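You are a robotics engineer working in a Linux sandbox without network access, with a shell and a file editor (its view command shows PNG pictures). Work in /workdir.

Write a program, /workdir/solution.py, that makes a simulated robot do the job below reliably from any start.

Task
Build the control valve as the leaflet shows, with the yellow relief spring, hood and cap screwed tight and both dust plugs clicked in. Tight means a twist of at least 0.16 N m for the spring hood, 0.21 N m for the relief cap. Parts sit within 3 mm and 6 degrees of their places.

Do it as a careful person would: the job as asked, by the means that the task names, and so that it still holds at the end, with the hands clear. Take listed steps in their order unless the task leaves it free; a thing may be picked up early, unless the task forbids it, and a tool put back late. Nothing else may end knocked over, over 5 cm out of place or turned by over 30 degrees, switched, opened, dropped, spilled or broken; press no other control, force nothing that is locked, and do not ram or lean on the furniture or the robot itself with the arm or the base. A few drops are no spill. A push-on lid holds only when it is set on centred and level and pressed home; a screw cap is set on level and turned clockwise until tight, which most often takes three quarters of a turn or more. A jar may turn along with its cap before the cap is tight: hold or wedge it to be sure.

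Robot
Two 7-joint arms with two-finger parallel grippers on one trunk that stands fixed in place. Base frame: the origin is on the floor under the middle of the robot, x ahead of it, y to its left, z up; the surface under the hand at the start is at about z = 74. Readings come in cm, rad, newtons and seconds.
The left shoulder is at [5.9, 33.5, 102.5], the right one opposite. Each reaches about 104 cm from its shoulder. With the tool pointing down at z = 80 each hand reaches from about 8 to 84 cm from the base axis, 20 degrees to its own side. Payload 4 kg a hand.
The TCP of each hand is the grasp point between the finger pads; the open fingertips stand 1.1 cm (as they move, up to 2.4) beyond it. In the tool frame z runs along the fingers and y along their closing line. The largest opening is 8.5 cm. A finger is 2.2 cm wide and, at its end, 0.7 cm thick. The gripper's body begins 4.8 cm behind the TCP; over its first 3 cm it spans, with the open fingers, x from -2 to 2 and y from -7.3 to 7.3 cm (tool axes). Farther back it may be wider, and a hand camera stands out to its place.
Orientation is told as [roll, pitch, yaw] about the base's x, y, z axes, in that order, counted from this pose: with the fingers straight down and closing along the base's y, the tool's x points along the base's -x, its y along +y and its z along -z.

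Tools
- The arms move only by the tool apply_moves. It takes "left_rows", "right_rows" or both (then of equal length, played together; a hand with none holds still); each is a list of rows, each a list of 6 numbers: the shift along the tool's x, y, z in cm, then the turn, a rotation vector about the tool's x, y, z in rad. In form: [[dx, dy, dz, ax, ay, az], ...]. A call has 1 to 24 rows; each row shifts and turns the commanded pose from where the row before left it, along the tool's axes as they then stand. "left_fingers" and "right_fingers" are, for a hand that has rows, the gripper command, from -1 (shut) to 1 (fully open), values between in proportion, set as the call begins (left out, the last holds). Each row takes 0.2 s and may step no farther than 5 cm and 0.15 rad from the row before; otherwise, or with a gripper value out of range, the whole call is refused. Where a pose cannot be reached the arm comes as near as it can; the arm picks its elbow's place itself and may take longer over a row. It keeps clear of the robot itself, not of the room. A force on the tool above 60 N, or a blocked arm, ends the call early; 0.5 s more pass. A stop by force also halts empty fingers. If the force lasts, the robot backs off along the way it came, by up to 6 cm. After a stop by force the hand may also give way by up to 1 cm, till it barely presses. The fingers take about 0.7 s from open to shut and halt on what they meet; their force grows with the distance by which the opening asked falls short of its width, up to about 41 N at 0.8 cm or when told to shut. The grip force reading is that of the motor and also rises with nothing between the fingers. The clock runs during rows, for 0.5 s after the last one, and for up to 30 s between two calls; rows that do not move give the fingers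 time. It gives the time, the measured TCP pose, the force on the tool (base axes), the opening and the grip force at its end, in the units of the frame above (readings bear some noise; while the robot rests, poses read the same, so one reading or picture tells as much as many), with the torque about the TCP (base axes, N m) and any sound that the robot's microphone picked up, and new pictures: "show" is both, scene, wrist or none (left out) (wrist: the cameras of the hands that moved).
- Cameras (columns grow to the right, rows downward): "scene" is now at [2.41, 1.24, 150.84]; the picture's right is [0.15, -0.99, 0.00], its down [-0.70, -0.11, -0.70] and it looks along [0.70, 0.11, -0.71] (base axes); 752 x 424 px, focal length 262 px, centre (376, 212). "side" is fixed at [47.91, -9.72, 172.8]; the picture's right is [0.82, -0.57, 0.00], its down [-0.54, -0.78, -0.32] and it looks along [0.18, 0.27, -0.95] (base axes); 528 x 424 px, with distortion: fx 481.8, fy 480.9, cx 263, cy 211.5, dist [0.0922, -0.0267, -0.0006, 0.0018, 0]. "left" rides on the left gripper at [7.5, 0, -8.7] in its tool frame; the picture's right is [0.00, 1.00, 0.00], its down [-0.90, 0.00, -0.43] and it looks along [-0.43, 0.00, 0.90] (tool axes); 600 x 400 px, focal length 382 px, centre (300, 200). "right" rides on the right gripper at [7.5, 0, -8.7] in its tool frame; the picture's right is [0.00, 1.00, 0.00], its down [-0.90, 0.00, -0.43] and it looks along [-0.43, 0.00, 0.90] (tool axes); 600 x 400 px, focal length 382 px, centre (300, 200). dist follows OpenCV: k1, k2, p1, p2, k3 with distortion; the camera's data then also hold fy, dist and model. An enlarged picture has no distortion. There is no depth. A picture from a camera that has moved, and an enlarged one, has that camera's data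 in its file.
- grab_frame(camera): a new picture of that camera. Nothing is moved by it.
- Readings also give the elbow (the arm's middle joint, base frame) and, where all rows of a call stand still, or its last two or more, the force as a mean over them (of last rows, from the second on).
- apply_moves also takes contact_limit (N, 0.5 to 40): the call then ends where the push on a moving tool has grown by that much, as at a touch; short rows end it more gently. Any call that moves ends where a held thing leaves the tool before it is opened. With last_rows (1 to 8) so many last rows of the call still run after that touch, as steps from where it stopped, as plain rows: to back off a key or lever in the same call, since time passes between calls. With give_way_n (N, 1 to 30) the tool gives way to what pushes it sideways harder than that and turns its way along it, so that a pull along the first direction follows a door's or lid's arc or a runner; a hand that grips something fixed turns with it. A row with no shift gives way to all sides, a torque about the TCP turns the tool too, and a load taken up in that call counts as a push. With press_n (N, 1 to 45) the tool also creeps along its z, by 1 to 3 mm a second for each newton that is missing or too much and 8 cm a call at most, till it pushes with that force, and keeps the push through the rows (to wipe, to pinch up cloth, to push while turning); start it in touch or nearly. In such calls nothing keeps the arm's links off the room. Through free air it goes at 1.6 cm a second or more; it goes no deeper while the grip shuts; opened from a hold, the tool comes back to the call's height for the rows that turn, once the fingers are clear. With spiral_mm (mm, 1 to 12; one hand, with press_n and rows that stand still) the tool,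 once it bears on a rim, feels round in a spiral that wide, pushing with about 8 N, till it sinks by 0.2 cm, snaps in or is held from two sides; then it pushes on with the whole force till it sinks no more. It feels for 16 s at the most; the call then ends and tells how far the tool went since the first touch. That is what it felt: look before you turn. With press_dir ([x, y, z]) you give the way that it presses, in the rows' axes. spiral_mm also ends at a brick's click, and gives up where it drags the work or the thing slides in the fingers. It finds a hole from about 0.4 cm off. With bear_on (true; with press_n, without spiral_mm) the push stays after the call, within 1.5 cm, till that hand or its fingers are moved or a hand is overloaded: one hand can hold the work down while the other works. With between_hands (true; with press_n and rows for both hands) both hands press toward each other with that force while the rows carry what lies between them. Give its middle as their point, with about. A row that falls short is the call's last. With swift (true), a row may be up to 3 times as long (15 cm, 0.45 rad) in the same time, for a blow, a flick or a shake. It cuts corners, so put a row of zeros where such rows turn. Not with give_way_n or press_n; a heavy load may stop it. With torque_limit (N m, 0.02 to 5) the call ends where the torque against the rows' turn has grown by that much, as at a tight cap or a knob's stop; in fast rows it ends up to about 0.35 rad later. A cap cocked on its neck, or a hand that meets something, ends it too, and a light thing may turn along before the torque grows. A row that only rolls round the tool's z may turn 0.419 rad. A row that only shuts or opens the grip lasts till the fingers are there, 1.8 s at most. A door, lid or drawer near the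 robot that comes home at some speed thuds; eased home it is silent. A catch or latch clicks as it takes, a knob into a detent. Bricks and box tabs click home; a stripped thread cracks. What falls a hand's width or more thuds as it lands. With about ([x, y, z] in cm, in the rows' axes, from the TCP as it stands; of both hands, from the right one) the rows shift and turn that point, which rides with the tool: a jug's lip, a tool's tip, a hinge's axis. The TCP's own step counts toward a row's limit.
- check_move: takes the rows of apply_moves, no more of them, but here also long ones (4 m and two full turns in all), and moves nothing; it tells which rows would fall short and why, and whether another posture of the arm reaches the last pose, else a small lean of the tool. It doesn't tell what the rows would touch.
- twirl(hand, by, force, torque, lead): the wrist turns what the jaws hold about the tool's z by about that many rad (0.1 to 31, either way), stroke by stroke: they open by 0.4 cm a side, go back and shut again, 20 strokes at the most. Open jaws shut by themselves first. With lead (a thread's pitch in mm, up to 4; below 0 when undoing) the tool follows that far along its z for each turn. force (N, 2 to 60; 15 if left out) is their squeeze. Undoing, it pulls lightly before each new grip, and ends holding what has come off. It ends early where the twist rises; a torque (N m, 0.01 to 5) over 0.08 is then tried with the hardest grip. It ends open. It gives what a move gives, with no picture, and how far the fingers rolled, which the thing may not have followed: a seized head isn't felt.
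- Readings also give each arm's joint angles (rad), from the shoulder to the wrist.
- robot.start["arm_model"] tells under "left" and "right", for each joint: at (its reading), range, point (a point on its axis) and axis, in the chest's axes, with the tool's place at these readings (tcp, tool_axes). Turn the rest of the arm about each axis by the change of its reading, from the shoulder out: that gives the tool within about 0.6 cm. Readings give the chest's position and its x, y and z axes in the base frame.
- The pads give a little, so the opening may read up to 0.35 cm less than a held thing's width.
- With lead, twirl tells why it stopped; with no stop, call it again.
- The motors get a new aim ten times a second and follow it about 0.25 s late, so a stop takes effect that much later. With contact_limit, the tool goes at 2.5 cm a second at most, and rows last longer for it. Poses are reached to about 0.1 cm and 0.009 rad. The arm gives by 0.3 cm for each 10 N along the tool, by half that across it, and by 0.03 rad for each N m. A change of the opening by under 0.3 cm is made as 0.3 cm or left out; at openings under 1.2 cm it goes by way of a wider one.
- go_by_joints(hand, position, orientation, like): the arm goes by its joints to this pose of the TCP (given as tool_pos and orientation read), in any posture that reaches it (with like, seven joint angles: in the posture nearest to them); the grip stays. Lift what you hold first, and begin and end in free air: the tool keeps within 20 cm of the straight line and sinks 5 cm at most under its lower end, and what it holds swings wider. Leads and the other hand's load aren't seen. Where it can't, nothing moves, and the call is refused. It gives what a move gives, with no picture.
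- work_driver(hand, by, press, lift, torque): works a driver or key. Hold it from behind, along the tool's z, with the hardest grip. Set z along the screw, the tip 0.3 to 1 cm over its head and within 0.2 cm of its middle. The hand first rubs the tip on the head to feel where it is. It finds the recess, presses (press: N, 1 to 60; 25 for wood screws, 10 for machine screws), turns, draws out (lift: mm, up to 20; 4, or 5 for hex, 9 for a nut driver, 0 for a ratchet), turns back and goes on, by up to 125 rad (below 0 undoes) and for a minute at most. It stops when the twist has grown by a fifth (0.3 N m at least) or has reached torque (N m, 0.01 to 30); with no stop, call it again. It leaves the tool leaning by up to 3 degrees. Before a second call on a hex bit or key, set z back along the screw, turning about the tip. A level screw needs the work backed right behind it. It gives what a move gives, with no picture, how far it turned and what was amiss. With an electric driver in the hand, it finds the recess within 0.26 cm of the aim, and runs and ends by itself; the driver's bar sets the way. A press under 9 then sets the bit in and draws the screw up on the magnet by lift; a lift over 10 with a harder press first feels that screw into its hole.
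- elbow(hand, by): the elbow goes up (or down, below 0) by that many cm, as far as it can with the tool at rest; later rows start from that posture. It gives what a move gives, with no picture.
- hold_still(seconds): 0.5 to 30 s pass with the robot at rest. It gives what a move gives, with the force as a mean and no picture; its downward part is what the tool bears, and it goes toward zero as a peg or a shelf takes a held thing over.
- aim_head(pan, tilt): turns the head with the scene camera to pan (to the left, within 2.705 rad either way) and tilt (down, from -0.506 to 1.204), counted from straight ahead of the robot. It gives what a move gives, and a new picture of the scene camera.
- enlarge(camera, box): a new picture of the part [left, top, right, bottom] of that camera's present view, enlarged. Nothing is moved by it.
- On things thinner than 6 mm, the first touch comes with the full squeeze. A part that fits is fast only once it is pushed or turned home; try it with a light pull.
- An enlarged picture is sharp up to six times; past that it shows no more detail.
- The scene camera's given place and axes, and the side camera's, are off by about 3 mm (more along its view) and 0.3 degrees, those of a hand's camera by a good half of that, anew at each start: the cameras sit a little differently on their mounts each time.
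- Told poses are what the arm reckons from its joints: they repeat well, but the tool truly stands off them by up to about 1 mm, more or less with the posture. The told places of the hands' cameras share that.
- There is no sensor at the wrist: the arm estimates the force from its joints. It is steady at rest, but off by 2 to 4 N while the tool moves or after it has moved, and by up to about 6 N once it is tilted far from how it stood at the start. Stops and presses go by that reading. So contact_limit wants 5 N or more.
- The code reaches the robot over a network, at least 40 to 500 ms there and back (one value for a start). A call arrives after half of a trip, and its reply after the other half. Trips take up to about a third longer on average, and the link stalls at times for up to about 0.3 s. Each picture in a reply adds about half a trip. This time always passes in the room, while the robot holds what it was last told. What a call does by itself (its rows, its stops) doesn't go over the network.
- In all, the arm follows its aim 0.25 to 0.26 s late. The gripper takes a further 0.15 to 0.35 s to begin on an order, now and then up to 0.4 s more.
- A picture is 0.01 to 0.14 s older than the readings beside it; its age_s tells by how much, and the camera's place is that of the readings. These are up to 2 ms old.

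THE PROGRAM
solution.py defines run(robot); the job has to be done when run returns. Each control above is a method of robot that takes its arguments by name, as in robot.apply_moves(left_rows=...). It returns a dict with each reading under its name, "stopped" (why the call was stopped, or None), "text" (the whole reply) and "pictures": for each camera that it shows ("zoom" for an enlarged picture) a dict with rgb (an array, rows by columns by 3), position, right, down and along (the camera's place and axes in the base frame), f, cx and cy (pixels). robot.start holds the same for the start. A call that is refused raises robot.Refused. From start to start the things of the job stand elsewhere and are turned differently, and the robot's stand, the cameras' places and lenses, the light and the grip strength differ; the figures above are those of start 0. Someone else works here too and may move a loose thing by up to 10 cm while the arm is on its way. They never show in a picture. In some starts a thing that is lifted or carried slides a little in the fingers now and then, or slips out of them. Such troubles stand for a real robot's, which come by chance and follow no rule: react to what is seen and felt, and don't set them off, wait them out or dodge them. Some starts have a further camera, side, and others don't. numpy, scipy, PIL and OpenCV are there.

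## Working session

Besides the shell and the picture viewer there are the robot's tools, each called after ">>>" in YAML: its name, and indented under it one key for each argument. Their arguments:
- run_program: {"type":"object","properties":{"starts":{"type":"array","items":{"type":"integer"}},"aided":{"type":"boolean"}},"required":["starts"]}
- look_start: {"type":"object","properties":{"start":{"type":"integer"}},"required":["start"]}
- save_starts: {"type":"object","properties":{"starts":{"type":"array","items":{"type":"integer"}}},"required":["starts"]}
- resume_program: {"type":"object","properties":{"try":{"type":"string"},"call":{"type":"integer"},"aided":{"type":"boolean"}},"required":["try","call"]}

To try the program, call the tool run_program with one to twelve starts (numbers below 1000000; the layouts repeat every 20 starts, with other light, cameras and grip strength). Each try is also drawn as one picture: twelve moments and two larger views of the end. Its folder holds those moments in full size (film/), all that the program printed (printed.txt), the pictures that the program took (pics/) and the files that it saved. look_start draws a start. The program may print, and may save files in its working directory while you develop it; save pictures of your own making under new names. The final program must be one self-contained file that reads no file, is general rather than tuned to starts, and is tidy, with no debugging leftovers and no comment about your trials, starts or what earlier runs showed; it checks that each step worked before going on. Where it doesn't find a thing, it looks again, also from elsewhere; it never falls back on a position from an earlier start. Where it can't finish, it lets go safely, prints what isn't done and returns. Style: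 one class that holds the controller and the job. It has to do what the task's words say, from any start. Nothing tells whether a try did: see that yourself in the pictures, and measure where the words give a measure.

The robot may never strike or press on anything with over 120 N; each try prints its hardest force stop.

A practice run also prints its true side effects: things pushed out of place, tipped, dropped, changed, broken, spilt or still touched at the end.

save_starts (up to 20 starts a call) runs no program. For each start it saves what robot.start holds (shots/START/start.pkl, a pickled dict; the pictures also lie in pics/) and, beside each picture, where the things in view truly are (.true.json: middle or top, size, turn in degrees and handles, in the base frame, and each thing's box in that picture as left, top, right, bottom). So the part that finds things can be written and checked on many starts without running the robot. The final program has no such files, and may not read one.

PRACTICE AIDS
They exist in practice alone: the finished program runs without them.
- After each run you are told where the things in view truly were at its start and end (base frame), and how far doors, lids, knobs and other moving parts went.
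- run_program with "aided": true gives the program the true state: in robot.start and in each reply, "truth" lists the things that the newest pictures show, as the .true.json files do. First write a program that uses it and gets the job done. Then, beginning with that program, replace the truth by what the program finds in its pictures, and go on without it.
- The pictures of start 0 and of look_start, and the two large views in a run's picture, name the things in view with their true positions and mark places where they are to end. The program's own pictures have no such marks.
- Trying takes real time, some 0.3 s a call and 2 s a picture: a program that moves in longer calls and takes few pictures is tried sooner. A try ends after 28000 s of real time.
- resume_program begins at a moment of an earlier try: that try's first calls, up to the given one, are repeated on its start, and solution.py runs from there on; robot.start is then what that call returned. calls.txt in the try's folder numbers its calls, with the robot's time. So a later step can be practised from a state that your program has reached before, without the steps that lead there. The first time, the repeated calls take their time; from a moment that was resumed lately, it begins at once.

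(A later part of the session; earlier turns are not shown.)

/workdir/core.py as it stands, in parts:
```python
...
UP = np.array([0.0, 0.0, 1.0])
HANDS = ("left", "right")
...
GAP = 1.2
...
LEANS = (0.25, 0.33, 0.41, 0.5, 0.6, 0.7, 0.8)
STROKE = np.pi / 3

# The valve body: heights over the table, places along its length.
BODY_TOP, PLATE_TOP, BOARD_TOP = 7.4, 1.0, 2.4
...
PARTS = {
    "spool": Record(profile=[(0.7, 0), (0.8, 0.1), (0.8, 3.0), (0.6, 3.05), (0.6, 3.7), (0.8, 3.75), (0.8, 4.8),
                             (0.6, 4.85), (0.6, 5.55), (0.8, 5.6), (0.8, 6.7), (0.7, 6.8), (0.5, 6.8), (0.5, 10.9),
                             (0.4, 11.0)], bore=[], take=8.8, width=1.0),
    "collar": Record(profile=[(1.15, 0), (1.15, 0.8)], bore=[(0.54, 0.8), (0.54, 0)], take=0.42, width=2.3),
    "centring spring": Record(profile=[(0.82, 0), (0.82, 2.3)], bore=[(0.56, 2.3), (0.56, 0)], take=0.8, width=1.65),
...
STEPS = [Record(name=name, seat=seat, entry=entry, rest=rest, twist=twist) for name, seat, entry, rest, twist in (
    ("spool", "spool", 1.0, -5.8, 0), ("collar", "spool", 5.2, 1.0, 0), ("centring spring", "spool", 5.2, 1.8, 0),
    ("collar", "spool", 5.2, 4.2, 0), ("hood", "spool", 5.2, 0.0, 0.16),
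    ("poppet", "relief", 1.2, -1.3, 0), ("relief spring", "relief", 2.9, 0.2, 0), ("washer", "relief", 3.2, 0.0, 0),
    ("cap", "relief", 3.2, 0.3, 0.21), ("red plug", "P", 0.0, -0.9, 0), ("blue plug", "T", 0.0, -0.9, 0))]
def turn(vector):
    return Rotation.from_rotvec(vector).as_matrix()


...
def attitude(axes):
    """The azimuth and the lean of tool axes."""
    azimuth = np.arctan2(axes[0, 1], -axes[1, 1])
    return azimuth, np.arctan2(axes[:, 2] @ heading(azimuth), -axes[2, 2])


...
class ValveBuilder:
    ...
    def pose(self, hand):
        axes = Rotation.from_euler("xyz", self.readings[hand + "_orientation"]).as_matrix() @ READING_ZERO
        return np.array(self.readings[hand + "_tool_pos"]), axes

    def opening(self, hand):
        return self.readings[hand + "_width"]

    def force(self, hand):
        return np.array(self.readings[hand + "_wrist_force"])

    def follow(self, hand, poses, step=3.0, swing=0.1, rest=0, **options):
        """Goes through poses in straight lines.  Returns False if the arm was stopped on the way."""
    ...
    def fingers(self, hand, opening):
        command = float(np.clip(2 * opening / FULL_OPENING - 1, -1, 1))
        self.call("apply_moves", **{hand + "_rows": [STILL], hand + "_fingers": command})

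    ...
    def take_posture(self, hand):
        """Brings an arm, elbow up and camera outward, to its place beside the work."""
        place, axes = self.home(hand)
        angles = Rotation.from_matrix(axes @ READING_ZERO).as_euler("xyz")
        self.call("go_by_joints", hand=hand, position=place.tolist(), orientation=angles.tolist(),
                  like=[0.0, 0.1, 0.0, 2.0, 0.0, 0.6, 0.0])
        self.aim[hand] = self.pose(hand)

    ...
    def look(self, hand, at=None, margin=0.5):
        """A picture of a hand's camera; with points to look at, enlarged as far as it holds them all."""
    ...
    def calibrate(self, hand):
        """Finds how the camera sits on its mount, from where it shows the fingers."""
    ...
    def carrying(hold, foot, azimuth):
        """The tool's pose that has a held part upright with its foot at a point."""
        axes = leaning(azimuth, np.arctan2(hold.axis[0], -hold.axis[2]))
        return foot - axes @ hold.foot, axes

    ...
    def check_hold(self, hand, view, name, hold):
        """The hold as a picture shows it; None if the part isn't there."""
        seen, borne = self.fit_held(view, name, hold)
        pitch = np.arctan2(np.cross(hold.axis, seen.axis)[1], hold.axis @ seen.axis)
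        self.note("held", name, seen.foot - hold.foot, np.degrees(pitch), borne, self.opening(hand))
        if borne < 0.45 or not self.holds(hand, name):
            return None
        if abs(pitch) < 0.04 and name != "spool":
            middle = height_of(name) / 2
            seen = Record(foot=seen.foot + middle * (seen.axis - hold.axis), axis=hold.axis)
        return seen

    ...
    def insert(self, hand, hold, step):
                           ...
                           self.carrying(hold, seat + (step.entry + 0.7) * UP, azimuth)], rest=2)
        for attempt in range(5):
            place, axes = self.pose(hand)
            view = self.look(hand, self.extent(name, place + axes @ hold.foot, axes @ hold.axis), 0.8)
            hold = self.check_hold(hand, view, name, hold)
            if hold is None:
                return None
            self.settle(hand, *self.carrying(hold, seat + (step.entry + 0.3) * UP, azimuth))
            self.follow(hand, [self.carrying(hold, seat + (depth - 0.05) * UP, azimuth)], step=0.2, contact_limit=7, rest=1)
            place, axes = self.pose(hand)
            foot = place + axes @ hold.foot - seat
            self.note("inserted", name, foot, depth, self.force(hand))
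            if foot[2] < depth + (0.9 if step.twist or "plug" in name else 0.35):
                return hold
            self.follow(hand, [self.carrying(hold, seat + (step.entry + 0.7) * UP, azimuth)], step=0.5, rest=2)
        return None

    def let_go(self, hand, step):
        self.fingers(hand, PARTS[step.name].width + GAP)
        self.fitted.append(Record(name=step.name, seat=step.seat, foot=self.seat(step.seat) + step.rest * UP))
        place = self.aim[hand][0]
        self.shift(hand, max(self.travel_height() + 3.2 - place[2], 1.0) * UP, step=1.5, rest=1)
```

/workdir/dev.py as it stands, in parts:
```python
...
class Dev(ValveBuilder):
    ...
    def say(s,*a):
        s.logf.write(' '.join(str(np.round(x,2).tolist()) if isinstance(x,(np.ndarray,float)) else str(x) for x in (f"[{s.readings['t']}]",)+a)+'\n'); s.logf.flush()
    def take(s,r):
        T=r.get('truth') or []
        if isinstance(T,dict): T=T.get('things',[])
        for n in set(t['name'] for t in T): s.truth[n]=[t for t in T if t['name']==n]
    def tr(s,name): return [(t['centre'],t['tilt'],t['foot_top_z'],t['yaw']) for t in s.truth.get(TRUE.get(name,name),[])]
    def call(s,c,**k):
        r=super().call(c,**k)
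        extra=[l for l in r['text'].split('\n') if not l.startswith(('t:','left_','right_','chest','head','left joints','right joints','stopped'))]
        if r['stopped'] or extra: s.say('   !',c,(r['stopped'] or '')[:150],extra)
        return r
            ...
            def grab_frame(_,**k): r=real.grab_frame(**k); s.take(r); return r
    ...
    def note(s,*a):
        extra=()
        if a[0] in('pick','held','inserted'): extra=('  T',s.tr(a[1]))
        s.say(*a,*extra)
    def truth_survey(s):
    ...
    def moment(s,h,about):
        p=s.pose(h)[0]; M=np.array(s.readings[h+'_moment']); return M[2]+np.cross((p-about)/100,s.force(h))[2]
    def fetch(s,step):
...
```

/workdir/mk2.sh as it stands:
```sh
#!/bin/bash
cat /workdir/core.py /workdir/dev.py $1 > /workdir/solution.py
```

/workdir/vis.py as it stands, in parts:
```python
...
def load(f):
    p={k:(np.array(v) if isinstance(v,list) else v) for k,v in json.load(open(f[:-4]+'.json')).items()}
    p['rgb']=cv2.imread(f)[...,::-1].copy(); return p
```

>>> run_program:
  starts: [0]
  aided: true

```text
start 0: the program ran to its end; ended at 340 s after 186 calls; force stops 0; side effects: none; picture: runs/008_start0/film.png
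truly, at the start (base frame, cm): valve spool middle [74.4, 31.1, 80.0], turned -66.0 degrees; spring collar middle [68.0, 28.3, 76.8], turned -66.0 degrees; centring spring middle [72.2, 36.2, 77.6], turned -66.0 degrees; spring collar middle [65.8, 33.4, 76.8], turned -66.0 degrees; relief poppet middle [84.9, 16.8, 76.1], turned -176.0 degrees; yellow relief spring middle [73.6, -23.6, 77.9], turned -112.0 degrees; copper washer middle [71.1, -10.8, 77.3], turned -112.0 degrees; spring hood middle [69.2, 41.0, 79.3], turned -66.0 degrees; relief cap middle [69.1, -15.9, 78.2], turned -112.0 degrees; red dust plug middle [63.6, 38.5, 77.3], turned -66.0 degrees; blue dust plug middle [67.1, -21.0, 77.3], turned -112.0 degrees; relief parts board middle [72.1, -17.1, 75.9], turned -112.0 degrees; green relief spring middle [75.6, -18.5, 77.9], turned -112.0 degrees
truly, at the end (base frame, cm): valve spool middle [71.0, 13.2, 81.1], turned -82.0 degrees; spring collar middle [71.0, 13.2, 82.8], turned -76.0 degrees; centring spring middle [71.0, 13.2, 84.4], turned -161.0 degrees; spring collar middle [71.0, 13.2, 86.0], turned -104.0 degrees; relief poppet middle [84.9, 16.8, 76.1], turned -176.0 degrees; yellow relief spring middle [73.6, -23.6, 77.9], turned -112.0 degrees; copper washer middle [71.1, -10.8, 77.3], turned -112.0 degrees; spring hood middle [71.0, 13.2, 84.6], turned 179.0 degrees; relief cap middle [69.1, -15.9, 78.2], turned -112.0 degrees; red dust plug middle [63.6, 38.5, 77.3], turned -66.0 degrees; blue dust plug middle [67.1, -21.0, 77.3], turned -112.0 degrees; spool parts board middle [68.7, 34.7, 75.8], turned -66.0 degrees; leaflet middle [101.1, 13.1, 87.3], turned -98.0 degrees; relief parts board middle [72.1, -17.1, 75.9], turned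 -112.0 degrees; green relief spring middle [75.6, -18.5, 77.9], turned -112.0 degrees
```

```bash
cd /workdir && cut -c1-260 runs/008_start0/log.txt; cat runs/008_start0/printed.txt | tail
```

```text
[17.5] calib True [0.14, -0.26, 0.02] 0.02
[19.3] calib True [-0.03, -0.07, -0.18] 0.02
[28.1] rough body [70.99, 9.86]
[30.3] body 0.98 0.98 [70.96, 9.98, 81.37] [1.0, -0.0, 0.0]
[42.9] loose [('red plug', [63.6, 38.5, 76.4]), ('relief spring', [75.6, -18.5, 76.4]), ('cap', [69.1, -15.9, 76.4]), ('collar', [68.0, 28.3, 76.4]), ('collar', [65.8, 33.4, 76.4]), ('hood', [69.2, 41.0, 76.4]), ('washer', [71.1, -10.8, 77.2]), ('spool', [74.4
[42.9] == spool 0.01 left 0.33
[48.0] pick spool left 0.33 0.0 [74.38, 31.1, 74.5] [-0.02, -0.0, 0.0] 0.96   T [([74.4, 31.1, 80.0], 0, [74.5, 85.5], -66.0)]
[55.8] grip 0.99 [-1.5, -0.8, 2.0] [-0.05, 0.05, 0.01]
[60.6] held spool [0.03, -0.01, -0.06] -0.21 0.72 0.99   T [([67.6, 14.1, 89.2], 0, [83.7, 94.7], -82.0)]
[60.6] body 0.99 [0.02, -0.04, 0.0] -15.0
[62.7] held spool [-0.05, 0.01, 0.15] 0.29 0.86 0.99   T [([70.9, 13.1, 88.5], 0, [83.0, 94.0], -82.0)]
[71.1]    ! apply_moves stopped in row 7 (left hand): the force on the tool changed by as much as was asked; the commanded pose now lies on the row's line, as far along as th []
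[71.1] inserted spool [0.1, 0.04, -3.53] -5.8 [-2.1, 1.8, -0.6]   T [([70.9, 13.1, 88.5], 0, [83.0, 94.0], -82.0)]
[74.3] held spool [-0.11, -0.01, -0.01] -0.57 0.87 0.99   T [([71.0, 13.1, 88.7], 1, [83.2, 94.3], -81.0)]
[88.0] inserted spool [-0.01, 0.13, -5.89] -5.8 [1.8, 0.9, 1.0]   T [([71.0, 13.1, 88.7], 1, [83.2, 94.3], -81.0)]
[90.7] after [([71.0, 13.2, 81.1], 0, [75.6, 86.6], -81.0)]
[90.7] == collar 0.01 left 0.33
[95.7] pick collar left 0.33 -7.5 [68.02, 28.32, 76.4] [0.02, 0.02, 0.0] 0.8   T [([68.0, 28.3, 76.8], 0, [76.4, 77.2], -66.0), ([65.8, 33.4, 76.8], 0, [76.4, 77.2], -66.0)]
[101.1] grip 2.29 [0.1, -1.6, 1.1] [-0.01, 0.0, -0.02]
[105.7] held collar [-0.13, -0.0, 0.16] -2.1 0.92 2.29   T [([67.5, 14.0, 88.3], 0, [87.9, 88.7], -74.0), ([65.8, 33.4, 76.8], 0, [76.4, 77.2], -66.0)]
[105.7] body 0.98 [0.01, 0.01, 0.0] -15.0
[107.8] held collar [0.01, 0.0, -0.04] -1.09 0.91 2.29   T [([71.0, 13.1, 87.9], 0, [87.5, 88.3], -74.0), ([65.8, 33.4, 76.8], 0, [76.4, 77.2], -66.0)]
[115.0]    ! apply_moves stopped in row 24 (left hand): the force on the tool changed by as much as was asked; the commanded pose now lies on the row's line, as far along as t []
[115.0] inserted collar [0.04, 0.03, 1.12] 1.0 [-3.6, 0.3, 1.6]   T [([71.0, 13.1, 87.9], 0, [87.5, 88.3], -74.0), ([65.8, 33.4, 76.8], 0, [76.4, 77.2], -66.0)]
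[118.0] after [([71.0, 13.2, 82.8], 0, [82.4, 83.2], -76.0), ([65.8, 33.4, 76.8], 0, [76.4, 77.2], -66.0)]
[118.0] == centring spring 1.04 left 0.33
[126.2] pick centring spring left 0.33 82.5 [72.18, 36.21, 76.4] [-0.02, 0.01, 0.0] 0.81   T [([72.2, 36.2, 77.6], 0, [76.4, 78.8], -66.0)]
[132.0] grip 1.65 [-1.9, 0.8, 4.2] [-0.04, -0.06, -0.01]
[140.3] held centring spring [-0.12, -0.0, 0.02] -3.55 0.82 1.65   T [([67.6, 14.1, 89.1], 0, [87.9, 90.3], -162.0)]
[140.3] body 0.97 [-0.01, 0.02, 0.0] -15.0
[142.4] held centring spring [-0.16, 0.0, 0.19] -0.35 0.78 1.65   T [([71.0, 13.1, 88.5], 4, [87.2, 89.8], -162.0)]
[148.9] inserted centring spring [-0.1, 0.04, 1.79] 1.8 [-2.5, -1.0, 0.1]   T [([71.0, 13.1, 88.5], 4, [87.2, 89.8], -162.0)]
[151.7] after [([71.0, 13.2, 84.4], 0, [83.2, 85.6], -161.0)]
[151.7] == collar 0.34 left 0.33
[157.1] pick collar left 0.33 22.5 [65.79, 33.37, 76.4] [-0.01, -0.03, 0.0] 0.89   T [([71.0, 13.2, 82.8], 0, [82.4, 83.2], -76.0), ([65.8, 33.4, 76.8], 0, [76.4, 77.2], -66.0)]
[162.4] grip 2.29 [-0.4, -1.8, 1.6] [0.0, -0.03, -0.04]
[167.5] held collar [-0.1, -0.0, 0.17] -1.96 0.92 2.29   T [([71.0, 13.2, 82.8], 0, [82.4, 83.2], -76.0), ([67.7, 14.1, 88.2], 0, [87.8, 88.6], -104.0)]
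[167.5] body 0.98 [-0.01, -0.02, 0.0] -15.0
[169.7] held collar [0.02, 0.0, -0.04] -1.04 0.9 2.29   T [([71.0, 13.2, 82.8], 0, [82.4, 83.2], -76.0), ([71.0, 13.1, 87.8], 0, [87.4, 88.2], -104.0)]
[173.8] inserted collar [-0.04, 0.03, 4.12] 4.2 [-1.2, -1.0, 2.5]   T [([71.0, 13.2, 82.8], 0, [82.4, 83.2], -76.0), ([71.0, 13.1, 87.8], 0, [87.4, 88.2], -104.0)]
[176.3] after [([71.0, 13.2, 82.8], 0, [82.4, 83.2], -76.0), ([71.0, 13.2, 86.0], 0, [85.6, 86.4], -104.0)]
[176.3] == hood 0.17 left 0.33
[181.7] pick hood left 0.33 7.5 [69.23, 40.96, 76.4] [0.03, -0.04, 0.0] 0.72   T [([69.2, 41.0, 79.3], 0, [76.4, 82.2], -66.0)]
[188.5] grip 3.65 [0.3, -0.8, 2.3] [-0.04, 0.01, -0.03]
[194.0] held hood [-0.02, 0.0, 0.08] 0.33 0.84 3.65   T [([67.6, 12.2, 90.7], 0, [87.8, 93.6], -59.0)]
[194.0] body 0.97 [-0.0, 0.0, 0.0] 15.0
[196.2] held hood [-0.03, 0.0, 0.09] 0.43 0.93 3.65   T [([71.0, 13.1, 90.2], 0, [87.3, 93.1], -59.0)]
[205.1]    ! apply_moves stopped in row 13 (left hand): the force on the tool changed by as much as was asked; the commanded pose now lies on the row's line, as far along as t []
[205.1] inserted hood [-0.01, 0.06, 0.48] 0.0 [-0.9, -0.6, 1.4]   T [([71.0, 13.1, 90.2], 0, [87.3, 93.1], -59.0)]
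[205.1] HOLD left [-1.605930584182009, 0.004687958320265982, 5.537385009620373] [0.32404302839486837, 0.0, -0.946042343528387] [70.97679862835385, 9.951699514846807, 81.37495292973591] [[0.9999989449135208, -0.0014526430549314298, 0.0], [0.00145264305493143, 0
[208.6] stroke 0 True -60.04 foot [-0.01, 0.06, 0.44] F [-6.7, 0.1, 5.0] Mz 0.22 0.28
[210.2]    open F [0.0, -2.2, 0.2] 0.24
[210.2]    T [([71.0, 13.2, 84.9], 0, [82.0, 87.8], -119.0)]
[212.9]    back F [-2.4, -0.5, 2.0] 0.08
[214.9]    shut F [-4.1, 2.2, 2.6] 0.04 3.65
[218.4] stroke 1 True -59.99 foot [0.09, -0.01, 0.28] F [-3.1, 2.9, 5.3] Mz 0.04 0.01
[220.1]    open F [0.0, 0.7, 1.5] 0.01
[220.1]    T [([71.0, 13.2, 84.9], 0, [82.0, 87.8], -179.0)]
[222.8]    back F [-0.7, -0.6, 2.5] 0.08
[224.8]    shut F [-2.2, 1.4, 2.1] 0.07 3.6
[228.3] stroke 2 True -59.74 foot [0.0, 0.08, -0.01] F [-4.6, 2.7, 5.1] Mz 0.07 0.2
[229.9]    open F [-1.3, -0.4, 1.0] 0.13
[229.9]    T [([71.0, 13.2, 84.8], 0, [81.9, 87.7], 121.0)]
[232.7]    back F [0.0, -1.6, 0.8] 0.17
[234.1]    shut F [-2.1, 1.0, 1.5] 0.16 3.6
[237.6] stroke 3 True -60.12 foot [-0.04, 0.08, -0.24] F [1.4, 2.4, 4.1] Mz 0.16 0.1
[238.9]    open F [-0.4, 0.5, 1.3] 0.09
[238.9]    T [([71.0, 13.2, 84.8], 0, [81.9, 87.7], 60.0)]
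[241.7]    back F [-1.3, -1.3, 1.6] 0.09
[243.5]    shut F [-3.2, 1.0, 1.9] 0.1 3.65
[247.0] stroke 4 True -60.02 foot [-0.04, 0.11, -0.34] F [-2.0, 4.1, 0.3] Mz 0.1 0.21
[248.2]    open F [-0.1, 0.6, 1.0] 0.14
[248.2]    T [([71.0, 13.2, 84.8], 0, [81.9, 87.7], 0.0)]
[251.0]    back F [-1.1, -0.8, 1.6] 0.01
[252.4]    shut F [-3.2, 1.4, 1.3] 0.0 3.6
[255.9] stroke 5 True -60.11 foot [-0.03, 0.11, -0.37] F [-1.6, 2.8, 2.3] Mz 0.0 0.07
[257.2]    open F [0.4, 1.0, 0.7] 0.03
[257.2]    T [([71.0, 13.2, 84.8], 0, [81.9, 87.7], -60.0)]
[260.0]    back F [-2.0, 0.4, 0.7] -0.12
[261.9]    shut F [-3.8, 2.6, 3.2] -0.14 3.6
[265.4] stroke 6 True -59.83 foot [-0.01, 0.1, -0.36] F [-2.7, 3.7, 0.6] Mz -0.14 0.22
[266.9]    open F [0.7, 0.4, -0.5] 0.16
[266.9]    T [([71.0, 13.2, 84.7], 0, [81.8, 87.6], -121.0)]
[269.6]    back F [-0.8, -0.2, 0.9] 0.12
[271.1]    shut F [-2.4, 1.3, 1.7] 0.16 3.65
[274.6] stroke 7 True -59.92 foot [-0.05, 0.13, -0.36] F [-0.9, 2.1, 3.1] Mz 0.16 0.19
[275.9]    open F [-0.1, -1.1, 2.3] 0.17
[275.9]    T [([71.0, 13.2, 84.7], 0, [81.8, 87.6], 179.0)]
[278.6]    back F [0.5, -0.8, 1.3] 0.07
[280.0]    shut F [-2.3, 2.4, 2.1] 0.03 3.6
[283.5] stroke 8 True -59.67 foot [-0.06, 0.14, -0.41] F [-0.6, 3.2, 0.6] Mz 0.03 0.1
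[284.8]    open F [1.0, -0.4, 0.6] 0.05
[284.8]    T [([71.0, 13.2, 84.7], 0, [81.8, 87.6], 120.0)]
[287.5]    back F [-0.4, -0.1, 1.9] 0.23
[289.3]    shut F [-2.3, 2.5, 1.7] 0.19 3.6
[292.8] stroke 9 True -60.09 foot [-0.07, 0.12, -0.41] F [-2.0, 4.4, 0.3] Mz 0.19 -0.03
[294.6]    open F [0.1, 1.0, 0.4] -0.07
[294.6]    T [([71.0, 13.2, 84.7], 0, [81.8, 87.6], 59.0)]
[297.3]    back F [-2.6, -1.5, 2.6] 0.09
[298.5]    shut F [-4.0, 1.5, 3.5] 0.09 3.65
[302.0] stroke 10 True -59.73 foot [0.01, 0.07, -0.4] F [1.3, 0.2, 2.9] Mz 0.09 0.02
[303.3]    open F [1.3, -1.8, 0.3] 0.07
[303.3]    T [([71.0, 13.2, 84.6], 0, [81.7, 87.5], -1.0)]
[306.0]    back F [-1.1, -0.4, 0.4] 0.06
[307.8]    shut F [-2.4, 1.9, 1.2] 0.02 3.6
[311.6] stroke 11 True -59.83 foot [-0.08, 0.16, -0.47] F [0.0, 1.6, 1.4] Mz 0.02 0.28
[313.8]    open F [-0.5, -2.1, 1.2] 0.27
[313.8]    T [([71.0, 13.2, 84.6], 0, [81.7, 87.5], -61.0)]
[316.5]    back F [-0.3, -0.6, 0.7] 0.0
[318.3]    shut F [-2.4, 0.9, 1.6] 0.0 3.6
[321.8] stroke 12 True -60.07 foot [-0.11, 0.17, -0.57] F [-1.6, 1.4, 0.3] Mz 0.0 -0.01
[323.5]    open F [0.2, -2.3, 0.2] 0.04
[323.5]    T [([71.0, 13.2, 84.6], 0, [81.7, 87.5], -121.0)]
[326.2]    back F [-0.2, -1.0, 1.8] 0.23
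[328.2]    shut F [-1.5, 1.3, 2.6] 0.24 3.65
[331.6] stroke 13 True -60.04 foot [-0.04, 0.15, -0.56] F [0.7, 2.8, -0.5] Mz 0.24 0.15
[332.7]    open F [-0.4, -0.3, -0.4] 0.18
[332.7]    T [([71.0, 13.2, 84.6], 0, [81.7, 87.5], 179.0)]
[335.4]    back F [-1.5, -1.9, 1.5] 0.09
[336.9]    shut F [-2.9, 0.8, 1.9] 0.08 3.6
```

```bash
cd /workdir && tail -12 runs/008_start0/calls.txt | cut -c1-200; python - <<'EOF'
d=open('dev.py').read()
d+='''
    def checkpoint(s,tag,**extra):
        st={k:v for k,v in s.__dict__.items() if k not in('robot','logf','views','readings','n')}
        st['extra']=extra; pickle.dump(st,open(f'cp_{tag}.pkl','wb')); s.say('CHECKPOINT',tag)
    def restore(s,path):
        s.__dict__.update(pickle.load(open(path,'rb'))); return s.extra
'''
open('dev.py','w').write(d)
EOF
cat > exp/e7.py <<'EOF'
def run(robot):
    s=Dev.__new__(Dev); s.robot=robot; s.readings=dict(robot.start); s.logf=open('log.txt','w'); s.n=0; s.truth={}
    s.say(list(robot.start))
    h='left'; s.aim={h:s.pose(h)}
    hold=Record(foot=np.array([-1.6059,0.0047,5.5374]),axis=np.array([0.32404,0,-0.94604]))
    seat=np.array([70.9768-.0046,9.9517+3.18,81.375]); az=np.radians(15)
    for k in range(16):
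        p,R=s.aim[h]
        poses=[(seat+turn(-a*UP)@(p-seat)-.025*a/STROKE*UP,turn(-a*UP)@R) for a in np.linspace(0,STROKE,25)[1:]]
        m0=s.moment(h,seat)
        ok=s.follow(h,poses,swing=.1,torque_limit=.45)
        q,Q=s.pose(h); s.say('stroke',k,ok,np.degrees(attitude(Q)[0]-attitude(R)[0]),'foot',q+Q@hold.foot-seat,'F',s.force(h),'Mz',m0,s.moment(h,seat),s.readings['left_moment'])
        s.call('hold_still',seconds=1); s.say('  still',s.force(h),s.moment(h,seat),s.readings['left_moment'])
        s.fingers(h,3.7+GAP); s.say('   open F',s.force(h),s.moment(h,seat))
        s.take(robot.grab_frame(camera=h)); s.say('   T',s.tr('hood'))
        a1=attitude(Q)[0]; f=np.r_[seat[:2],seat[2]-.4]
        s.follow(h,[s.carrying(hold,f,a) for a in np.linspace(a1,az,5)[1:]],swing=.14,rest=1)
        s.fingers(h,0); s.say('   shut F',s.force(h),s.moment(h,seat),s.opening(h))
    s.fingers(h,5)
EOF
./mk2.sh exp/e7.py
```

```text
175 321.8 s apply_moves
176 323.5 s apply_moves
177 323.7 s grab_frame
178 326.2 s apply_moves
179 328.2 s apply_moves
180 331.6 s apply_moves
181 332.7 s apply_moves
182 332.9 s grab_frame
183 335.4 s apply_moves
184 336.9 s apply_moves
185 338.1 s apply_moves
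186 339.8 s apply_moves
```

>>> resume_program:
  try: "008_start0"
  call: 184
  aided: true

```text
start 0: the program ran to its end; ended at 525 s after 97 calls; force stops 0; side effects: none; picture: runs/009_start0/film.png
truly, at the start (base frame, cm): valve spool middle [74.4, 31.1, 80.0], turned -66.0 degrees; spring collar middle [68.0, 28.3, 76.8], turned -66.0 degrees; centring spring middle [72.2, 36.2, 77.6], turned -66.0 degrees; spring collar middle [65.8, 33.4, 76.8], turned -66.0 degrees; relief poppet middle [84.9, 16.8, 76.1], turned -176.0 degrees; yellow relief spring middle [73.6, -23.6, 77.9], turned -112.0 degrees; copper washer middle [71.1, -10.8, 77.3], turned -112.0 degrees; spring hood middle [69.2, 41.0, 79.3], turned -66.0 degrees; relief cap middle [69.1, -15.9, 78.2], turned -112.0 degrees; red dust plug middle [63.6, 38.5, 77.3], turned -66.0 degrees; blue dust plug middle [67.1, -21.0, 77.3], turned -112.0 degrees; relief parts board middle [72.1, -17.1, 75.9], turned -112.0 degrees; green relief spring middle [75.6, -18.5, 77.9], turned -112.0 degrees
truly, at the end (base frame, cm): valve spool middle [71.0, 13.2, 81.1], turned -82.0 degrees; spring collar middle [71.0, 13.2, 82.8], turned -76.0 degrees; centring spring middle [71.0, 13.2, 84.4], turned -161.0 degrees; spring collar middle [71.0, 13.2, 86.0], turned -104.0 degrees; relief poppet middle [84.9, 16.8, 76.1], turned -176.0 degrees; yellow relief spring middle [73.6, -23.6, 77.9], turned -112.0 degrees; copper washer middle [71.1, -10.8, 77.3], turned -112.0 degrees; spring hood middle [71.0, 13.2, 84.3], turned -59.0 degrees; relief cap middle [69.1, -15.9, 78.2], turned -112.0 degrees; red dust plug middle [63.6, 38.5, 77.3], turned -66.0 degrees;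 blue dust plug middle [67.1, -21.0, 77.3], turned -112.0 degrees; spool parts board middle [68.7, 34.7, 75.8], turned -66.0 degrees; leaflet middle [101.1, 13.1, 87.3], turned -98.0 degrees; relief parts board middle [72.1, -17.1, 75.9], turned -112.0 degrees; green relief spring middle [75.6, -18.5, 77.9], turned -112.0 degrees
```

```bash
cd /workdir && cut -c1-260 runs/009_start0/log.txt; cat runs/009_start0/printed.txt | tail
```

```text
[336.9] ['stopped', 'text', 't', 'left_tool_pos', 'left_orientation', 'left_wrist_force', 'left_mean force', 'left_moment', 'left_width', 'left_gripper_force', 'left_joint angles', 'left_elbow', 'right_tool_pos', 'right_orientation', 'right_wrist_force', 'righ
[342.3] stroke 0 True -59.92 foot [-0.09, 0.13, -0.57] F [-2.2, 1.1, 1.1] Mz 0.08 0.16 [0.11, 0.0, 0.16]
[344.0]   still [-2.2, 1.2, 1.1] 0.16 [0.11, -0.01, 0.16]
[345.3]    open F [0.5, -0.5, 0.8] 0.09
[345.3]    T [([71.0, 13.2, 84.5], 0, [81.6, 87.4], 119.0)]
[349.5]    shut F [-2.9, 1.6, 0.6] 0.14 3.6
[354.9] stroke 1 True -59.97 foot [-0.06, 0.14, -0.43] F [-2.6, 4.0, 1.1] Mz 0.14 0.09 [0.18, -0.04, 0.09]
[356.6]   still [-2.6, 4.1, 1.1] 0.06 [0.16, -0.05, 0.06]
[358.3]    open F [-0.5, -0.6, 0.5] 0.11
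[358.3]    T [([71.0, 13.2, 84.5], 0, [81.6, 87.4], 59.0)]
[363.0]    shut F [-2.9, 2.6, 2.5] -0.12 3.65
[369.7] stroke 2 True -60.05 foot [-0.05, 0.14, -0.43] F [-2.8, 5.6, 1.6] Mz -0.12 0.2 [-0.22, 0.09, 0.2]
[371.4]   still [-3.3, 5.8, 2.3] 0.18 [-0.24, 0.06, 0.18]
[373.1]    open F [-0.4, 1.0, 1.3] 0.11
[373.1]    T [([71.0, 13.2, 84.5], 0, [81.6, 87.4], -2.0)]
[378.1]    shut F [-3.2, 0.6, 2.2] 0.24 3.6
[383.5] stroke 3 True -59.86 foot [-0.02, 0.11, -0.36] F [-2.8, 2.0, 1.6] Mz 0.24 -0.04 [0.05, -0.07, -0.04]
[385.2]   still [-3.6, 2.7, 2.2] 0.01 [-0.05, -0.04, 0.01]
[386.9]    open F [-0.5, -1.5, 1.5] -0.01
[386.9]    T [([71.0, 13.2, 84.5], 0, [81.6, 87.4], -61.0)]
[391.4]    shut F [-1.9, 2.4, 3.5] 0.23 3.6
[396.9] stroke 4 True -59.8 foot [0.06, 0.02, -0.38] F [-3.8, 3.8, 3.1] Mz 0.23 0.11 [0.21, -0.24, 0.11]
[398.6]   still [-3.9, 4.3, 3.0] 0.09 [0.07, -0.3, 0.09]
[400.2]    open F [-2.2, 0.4, 2.2] 0.07
[400.2]    T [([71.0, 13.2, 84.4], 0, [81.5, 87.3], -122.0)]
[404.9]    shut F [-1.6, 3.2, 1.0] -0.05 3.65
[411.6] stroke 5 True -59.93 foot [0.06, 0.02, -0.32] F [-3.7, 2.1, 0.5] Mz -0.05 0.16 [0.1, -0.12, 0.15]
[413.3]   still [-3.7, 2.1, 0.6] 0.15 [0.09, -0.11, 0.14]
[415.0]    open F [-1.1, -1.7, 0.4] 0.11
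[415.0]    T [([71.0, 13.2, 84.4], 0, [81.5, 87.3], 178.0)]
[419.2]    shut F [-2.6, 2.1, 0.7] 0.03 3.65
[424.7] stroke 6 True -59.81 foot [0.06, -0.01, -0.4] F [-2.7, 4.4, 0.0] Mz 0.03 0.21 [-0.13, 0.01, 0.21]
[426.4]   still [-2.7, 4.4, -0.1] 0.19 [-0.13, 0.04, 0.19]
[428.0]    open F [-0.6, 0.3, -0.2] 0.19
[428.0]    T [([71.0, 13.2, 84.4], 0, [81.5, 87.3], 118.0)]
[432.7]    shut F [-2.2, 3.9, 0.2] -0.07 3.6
[438.2] stroke 7 True -59.96 foot [0.07, 0.03, -0.39] F [-1.5, 3.6, 1.9] Mz -0.07 0.1 [0.17, 0.31, 0.1]
[439.8]   still [-1.6, 3.7, 2.0] 0.08 [0.17, 0.28, 0.08]
[441.7]    open F [0.2, -0.3, 1.7] 0.05
[441.7]    T [([71.0, 13.2, 84.4], 0, [81.5, 87.3], 58.0)]
[446.4]    shut F [-3.1, 3.3, 2.8] -0.01 3.65
[453.1] stroke 8 True -60.37 foot [0.04, 0.02, -0.32] F [-1.7, 2.5, 1.8] Mz -0.01 0.22 [-0.02, -0.07, 0.22]
[454.8]   still [-1.7, 2.4, 1.9] 0.2 [0.0, -0.08, 0.2]
[456.1]    open F [-0.6, -0.6, 1.1] 0.2
[456.1]    T [([71.0, 13.2, 84.3], 0, [81.4, 87.2], -2.0)]
[460.3]    shut F [-3.4, 3.4, 0.8] -0.25 3.65
[465.2]    ! apply_moves stopped in row 16 (left hand): the torque grew by the amount asked; the commanded pose is now the measured one []
[465.2] stroke 9 False -36.72 foot [-0.02, 0.07, -0.37] F [-0.6, 0.2, 0.1] Mz -0.25 -0.02 [0.01, -0.17, -0.02]
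[466.9]   still [-0.5, -0.1, 0.1] -0.05 [0.03, -0.18, -0.05]
[468.2]    open F [-0.2, -0.6, 0.2] 0.1
[468.2]    T [([71.0, 13.2, 84.3], 0, [81.4, 87.2], -39.0)]
[472.4]    shut F [-4.5, 1.8, 0.6] 0.05 3.68
[477.9]    ! apply_moves stopped in row 13 (left hand): the torque grew by the amount asked; the commanded pose is now the measured one []
[477.9] stroke 10 False -29.76 foot [-0.01, 0.06, -0.4] F [-1.2, 3.1, 0.6] Mz 0.05 -0.16 [-0.18, -0.17, -0.15]
[479.5]   still [-0.9, 1.7, 0.7] -0.15 [-0.19, -0.2, -0.15]
[480.8]    open F [-1.3, 1.2, 0.5] -0.06
[480.8]    T [([71.0, 13.2, 84.3], 0, [81.4, 87.2], -59.0)]
[484.5]    shut F [-3.3, -0.1, 2.4] 0.19 3.6
[485.6]    ! apply_moves stopped in row 2 (left hand): the torque grew by the amount asked; the commanded pose is now the measured one []
[485.6] stroke 11 False -0.24 foot [0.0, 0.05, -0.39] F [-2.9, 0.1, 2.5] Mz 0.19 0.09 [0.22, -0.12, 0.09]
[487.2]   still [-2.2, -0.6, 1.9] 0.09 [0.19, -0.12, 0.09]
[488.5]    open F [-2.1, -1.3, 1.9] 0.18
[488.5]    T [([71.0, 13.2, 84.3], 0, [81.4, 87.2], -59.0)]
[492.4]    shut F [-3.0, 1.5, 1.8] 0.1 3.6
[493.5]    ! apply_moves stopped in row 2 (left hand): the torque grew by the amount asked; the commanded pose is now the measured one []
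[493.5] stroke 12 False -0.81 foot [0.01, 0.05, -0.38] F [-1.8, 0.8, 1.6] Mz 0.1 -0.03 [0.04, -0.09, -0.03]
[495.2]   still [-1.1, 0.1, 1.5] -0.04 [0.02, -0.1, -0.04]
[496.4]    open F [-1.8, -0.2, 1.3] 0.09
[496.4]    T [([71.0, 13.2, 84.3], 0, [81.4, 87.2], -59.0)]
[500.3]    shut F [-1.7, 0.9, 1.3] 0.04 3.6
[501.4]    ! apply_moves stopped in row 2 (left hand): the torque grew by the amount asked; the commanded pose is now the measured one []
[501.4] stroke 13 False -0.81 foot [-0.03, 0.04, -0.38] F [-0.7, 0.4, 2.0] Mz 0.04 -0.07 [-0.05, 0.02, -0.07]
[503.0]   still [-0.6, 0.4, 2.0] -0.07 [-0.05, 0.0, -0.07]
[504.1]    open F [-1.2, -0.4, 1.8] 0.08
[504.1]    T [([71.0, 13.2, 84.3], 0, [81.4, 87.2], -59.0)]
[508.0]    shut F [-0.8, -0.2, 1.9] 0.06 3.6
[509.1]    ! apply_moves stopped in row 2 (left hand): the torque grew by the amount asked; the commanded pose is now the measured one []
[509.1] stroke 14 False -0.75 foot [-0.02, 0.05, -0.39] F [-0.9, 0.2, 1.7] Mz 0.06 -0.13 [0.02, 0.04, -0.13]
[510.7]   still [-0.6, 0.2, 1.4] -0.13 [0.02, 0.03, -0.13]
[512.0]    open F [-1.5, -0.3, 1.5] 0.06
[512.0]    T [([71.0, 13.2, 84.3], 0, [81.4, 87.2], -59.0)]
[515.7]    shut F [-2.8, 2.0, 1.8] 0.03 3.6
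[516.8]    ! apply_moves stopped in row 3 (left hand): the torque grew by the amount asked; the commanded pose is now the measured one []
[516.8] stroke 15 False -0.84 foot [-0.02, 0.05, -0.35] F [-1.6, 0.7, 1.4] Mz 0.03 -0.02 [0.21, -0.05, -0.02]
[518.5]   still [-1.2, 0.1, 1.2] -0.04 [0.16, -0.05, -0.04]
[519.9]    open F [-1.6, -0.4, 0.7] 0.06
[519.9]    T [([71.0, 13.2, 84.3], 0, [81.4, 87.2], -59.0)]
[523.6]    shut F [-2.6, 1.3, 1.1] 0.11 3.6
```

```bash
cd /workdir && tail -3 runs/009_start0/calls.txt; cat > exp/e7.py <<'EOF'
def run(robot):
    s=Dev.__new__(Dev); s.robot=robot; s.readings=dict(robot.start); s.logf=open('log.txt','w'); s.n=0; s.truth={}
    h='left'; s.aim={h:s.pose(h)}
    hold=Record(foot=np.array([-1.6059,0.0047,5.5374]),axis=np.array([0.32404,0,-0.94604]))
    seat=np.array([70.9768-.0046,9.9517+3.18,81.375]); az=np.radians(15)
    for k,lim in enumerate((.45,.6,.6,.8,.8,1.,1.,1.3,1.6,2,3)):
        p,R=s.aim[h]
        poses=[(seat+turn(-a*UP)@(p-seat),turn(-a*UP)@R) for a in np.linspace(0,np.radians(24),25)[1:]]
        m0=s.moment(h,seat)
        ok=s.follow(h,poses,swing=.1,torque_limit=lim)
        q,Q=s.pose(h); s.say('stroke',k,lim,ok,np.degrees(attitude(Q)[0]-attitude(R)[0]),'F',s.force(h),'Mz',m0,s.moment(h,seat))
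        s.fingers(h,3.7+GAP); s.say('   open F',s.force(h),s.moment(h,seat))
        s.take(robot.grab_frame(camera=h)); s.say('   T',s.tr('hood'))
        a1=attitude(Q)[0]; f=np.r_[seat[:2],seat[2]-.4]
        s.follow(h,[s.carrying(hold,f,a) for a in np.linspace(a1,az,5)[1:]],swing=.14,rest=1)
        s.fingers(h,0)
    s.fingers(h,5)
EOF
./mk2.sh exp/e7.py
```

```text
279 521.9 s apply_moves
280 523.6 s apply_moves
281 524.9 s apply_moves
```

>>> resume_program:
  try: "009_start0"
  call: 280
  aided: true

```text
start 0: the program ran to its end; ended at 623 s after 56 calls; force stops 0; side effects: none; picture: runs/010_start0/film.png
truly, at the start (base frame, cm): valve spool middle [74.4, 31.1, 80.0], turned -66.0 degrees; spring collar middle [68.0, 28.3, 76.8], turned -66.0 degrees; centring spring middle [72.2, 36.2, 77.6], turned -66.0 degrees; spring collar middle [65.8, 33.4, 76.8], turned -66.0 degrees; relief poppet middle [84.9, 16.8, 76.1], turned -176.0 degrees; yellow relief spring middle [73.6, -23.6, 77.9], turned -112.0 degrees; copper washer middle [71.1, -10.8, 77.3], turned -112.0 degrees; spring hood middle [69.2, 41.0, 79.3], turned -66.0 degrees; relief cap middle [69.1, -15.9, 78.2], turned -112.0 degrees; red dust plug middle [63.6, 38.5, 77.3], turned -66.0 degrees; blue dust plug middle [67.1, -21.0, 77.3], turned -112.0 degrees; relief parts board middle [72.1, -17.1, 75.9], turned -112.0 degrees; green relief spring middle [75.6, -18.5, 77.9], turned -112.0 degrees
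truly, at the end (base frame, cm): relief poppet middle [84.9, 16.8, 76.1], turned -176.0 degrees; yellow relief spring middle [73.6, -23.6, 77.9], turned -112.0 degrees; copper washer middle [71.1, -10.8, 77.3], turned -112.0 degrees; spring hood middle [71.0, 13.2, 84.3], turned -59.0 degrees; relief cap middle [69.1, -15.9, 78.2], turned -112.0 degrees; red dust plug middle [63.6, 38.5, 77.3], turned -66.0 degrees; blue dust plug middle [67.1, -21.0, 77.3], turned -112.0 degrees; spool parts board middle [68.7, 34.7, 75.8], turned -66.0 degrees; leaflet middle [101.1, 13.1, 87.3], turned -98.0 degrees; relief parts board middle [72.1, -17.1, 75.9], turned -112.0 degrees; green relief spring middle [75.6, -18.5, 77.9], turned -112.0 degrees
```

```bash
cd /workdir && cut -c1-200 runs/010_start0/log.txt
```

```text
[524.8]    ! apply_moves stopped in row 3 (left hand): the torque grew by the amount asked; the commanded pose is now the measured one []
[524.8] stroke 0 0.45 False -0.52 F [-1.3, 1.3, 0.3] Mz 0.11 0.12
[526.3]    open F [-1.4, 0.2, 0.4] 0.05
[526.3]    T [([71.0, 13.2, 84.3], 0, [81.4, 87.2], -59.0)]
[531.0]    ! apply_moves stopped in row 3 (left hand): the torque grew by the amount asked; the commanded pose is now the measured one []
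[531.0] stroke 1 0.6 False -0.16 F [-1.7, 0.7, -0.1] Mz 0.06 0.02
[532.3]    open F [-1.4, -0.1, -0.4] 0.09
[532.3]    T [([71.0, 13.2, 84.3], 0, [81.4, 87.2], -59.0)]
[537.2]    ! apply_moves stopped in row 3 (left hand): the torque grew by the amount asked; the commanded pose is now the measured one []
[537.2] stroke 2 0.6 False 0.1 F [-1.5, 0.6, 0.0] Mz 0.15 0.06
[538.5]    open F [-1.6, 0.2, 0.0] 0.13
[538.5]    T [([71.0, 13.2, 84.3], 0, [81.4, 87.2], -59.0)]
[543.1]    ! apply_moves stopped in row 4 (left hand): the torque grew by the amount asked; the commanded pose is now the measured one []
[543.1] stroke 3 0.8 False -0.68 F [-1.2, 1.0, 0.9] Mz 0.09 0.02
[544.4]    open F [-0.8, -0.5, 0.8] 0.14
[544.4]    T [([71.0, 13.2, 84.3], 0, [81.4, 87.2], -59.0)]
[549.7]    ! apply_moves stopped in row 4 (left hand): the torque grew by the amount asked; the commanded pose is now the measured one []
[549.7] stroke 4 0.8 False -1.17 F [-1.1, 0.2, 0.5] Mz 0.12 0.11
[551.0]    open F [-0.8, -0.4, 0.1] 0.07
[551.0]    T [([71.0, 13.2, 84.3], 0, [81.4, 87.2], -59.0)]
[561.1] stroke 5 1.0 True -23.76 F [2.1, -1.5, 0.9] Mz -0.03 0.19
[562.4]    open F [-1.2, 0.7, 1.6] -0.01
[562.4]    T [([71.0, 13.2, 84.3], 0, [81.4, 87.2], -59.0)]
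[572.3] stroke 6 1.0 True -23.53 F [-4.1, 1.4, 1.2] Mz 0.15 0.39
[573.6]    open F [-1.6, -0.9, 0.7] 0.11
[573.6]    T [([71.0, 13.2, 84.3], 0, [81.4, 87.2], -59.0)]
[583.5] stroke 7 1.3 True -23.69 F [-3.8, 3.9, 2.9] Mz -0.04 0.3
[585.1]    open F [0.4, 1.3, 2.1] -0.04
[585.1]    T [([71.0, 13.2, 84.3], 0, [81.4, 87.2], -59.0)]
[594.8] stroke 8 1.6 True -23.37 F [-4.8, 1.4, 1.2] Mz 0.12 0.38
[596.5]    open F [-0.3, -0.4, 0.0] 0.03
[596.5]    T [([71.0, 13.2, 84.3], 0, [81.4, 87.2], -59.0)]
[605.9] stroke 9 2 True -23.55 F [-10.0, 3.1, 3.7] Mz 0.16 0.37
[607.6]    open F [-3.6, 0.7, 2.1] 0.02
[607.6]    T [([71.0, 13.2, 84.3], 0, [81.4, 87.2], -59.0)]
[617.1] stroke 10 3 True -23.52 F [-0.8, 1.2, 0.1] Mz 0.0 0.43
[618.4]    open F [-1.1, 0.3, 0.1] 0.11
[618.4]    T [([71.0, 13.2, 84.3], 0, [81.4, 87.2], -59.0)]
```

```bash
cd /workdir
python - <<'EOF'
s=open('core.py').read()
s=s.replace('''        if abs(pitch) < 0.04 and name != "spool":''','''        if abs(pitch) < 0.08 and name != "spool":''')
s=s.replace('''            self.follow(hand, [self.carrying(hold, seat + (depth - 0.05) * UP, azimuth)], step=0.2, contact_limit=7, rest=1)
            place, axes = self.pose(hand)
            foot = place + axes @ hold.foot - seat
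            self.note("inserted", name, foot, depth, self.force(hand))
''','''            for limit in (7, 10):
                free = self.follow(hand, [self.carrying(hold, seat + (depth - 0.05) * UP, azimuth)], step=0.2, contact_limit=limit, rest=1)
                place, axes = self.pose(hand)
                foot = place + axes @ hold.foot - seat
                self.note("inserted", name, foot, depth, self.force(hand))
                if free or not depth + 0.9 < foot[2] < step.entry - 0.6:
                    break
''')
s=s.replace('''        self.fingers(hand, PARTS[step.name].width + GAP)
        self.fitted.append''','''        self.fingers(hand, PARTS[step.name].width + GAP)
        self.aim[hand] = self.pose(hand)
        self.fitted.append''')
s+='''
    def screw(self, hand, hold, step, limit=0.5, strokes=40):
        """Turns a cap that sits on its neck clockwise, stroke by stroke, until it is tight."""
        seat, part = self.seat(step.seat), PARTS[step.name]
        place, axes = self.pose(hand)
        first, level = attitude(axes)[0], (place + axes @ hold.foot - seat)[2]
        stalls = 0
        for stroke in range(strokes):
            place, axes = self.aim[hand]
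            start = attitude(axes)[0]
            arc = np.linspace(0, start - first + STROKE, 25)[1:]
            poses = [(seat + turn(-a * UP) @ (place - seat) - LEAD * a * UP, turn(-a * UP) @ axes) for a in arc]
            press = dict(press_n=5, press_dir=(axes.T @ -UP).tolist()) if stroke < 2 else {}
            free = self.follow(hand, poses, torque_limit=limit, **press)
            end = attitude(self.pose(hand)[1])[0]
            self.note("stroke", step.name, stroke, free, np.degrees(start - end), self.force(hand), self.opening(hand))
            level = max(level - LEAD * (start - end), step.rest)
            stalls = stalls + 1 if not free and start - end < 0.08 else 0
            if stalls == 2:
                return True
            self.fingers(hand, part.width + GAP)
            self.aim[hand] = self.pose(hand)
            again = end + STROKE if end < first - STROKE + 0.2 else end
            self.follow(hand, [self.carrying(hold, seat + level * UP, a) for a in np.linspace(end, again, 5)[1:]],
                        swing=0.14, rest=1)
            self.fingers(hand, 0)
        return False
'''
s=s.replace("STROKE = np.pi / 3\n","STROKE = np.pi / 3\nLEAD = 0.15 / (2 * np.pi)\n")
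open('core.py','w').write(s)
EOF
cat > exp/e8.py <<'EOF'
def run(robot):
    s=Dev(robot)
    for h in HANDS: s.take_posture(h)
    for h in HANDS: s.say('calib',s.calibrate(h),s.lens[h].shift,s.lens[h].roll*10)
    s.truth_survey()
    for k,step in enumerate(STEPS[:9]):
        s.checkpoint(f'{k}')
        r=s.fetch(step)
        if r is None: return
        h,hold=r
        if step.name=='cap': s.checkpoint('cap',h=h,hold=hold); s.screw(h,hold,step,strokes=4); s.look(h); s.say(s.tr('cap')); return
        if step.twist: s.say('tight',s.screw(h,hold,step))
        s.let_go(h,step); s.look(h); s.say('after',s.tr(step.name))
EOF
./mk2.sh exp/e8.py
```

```text
(no output)
```

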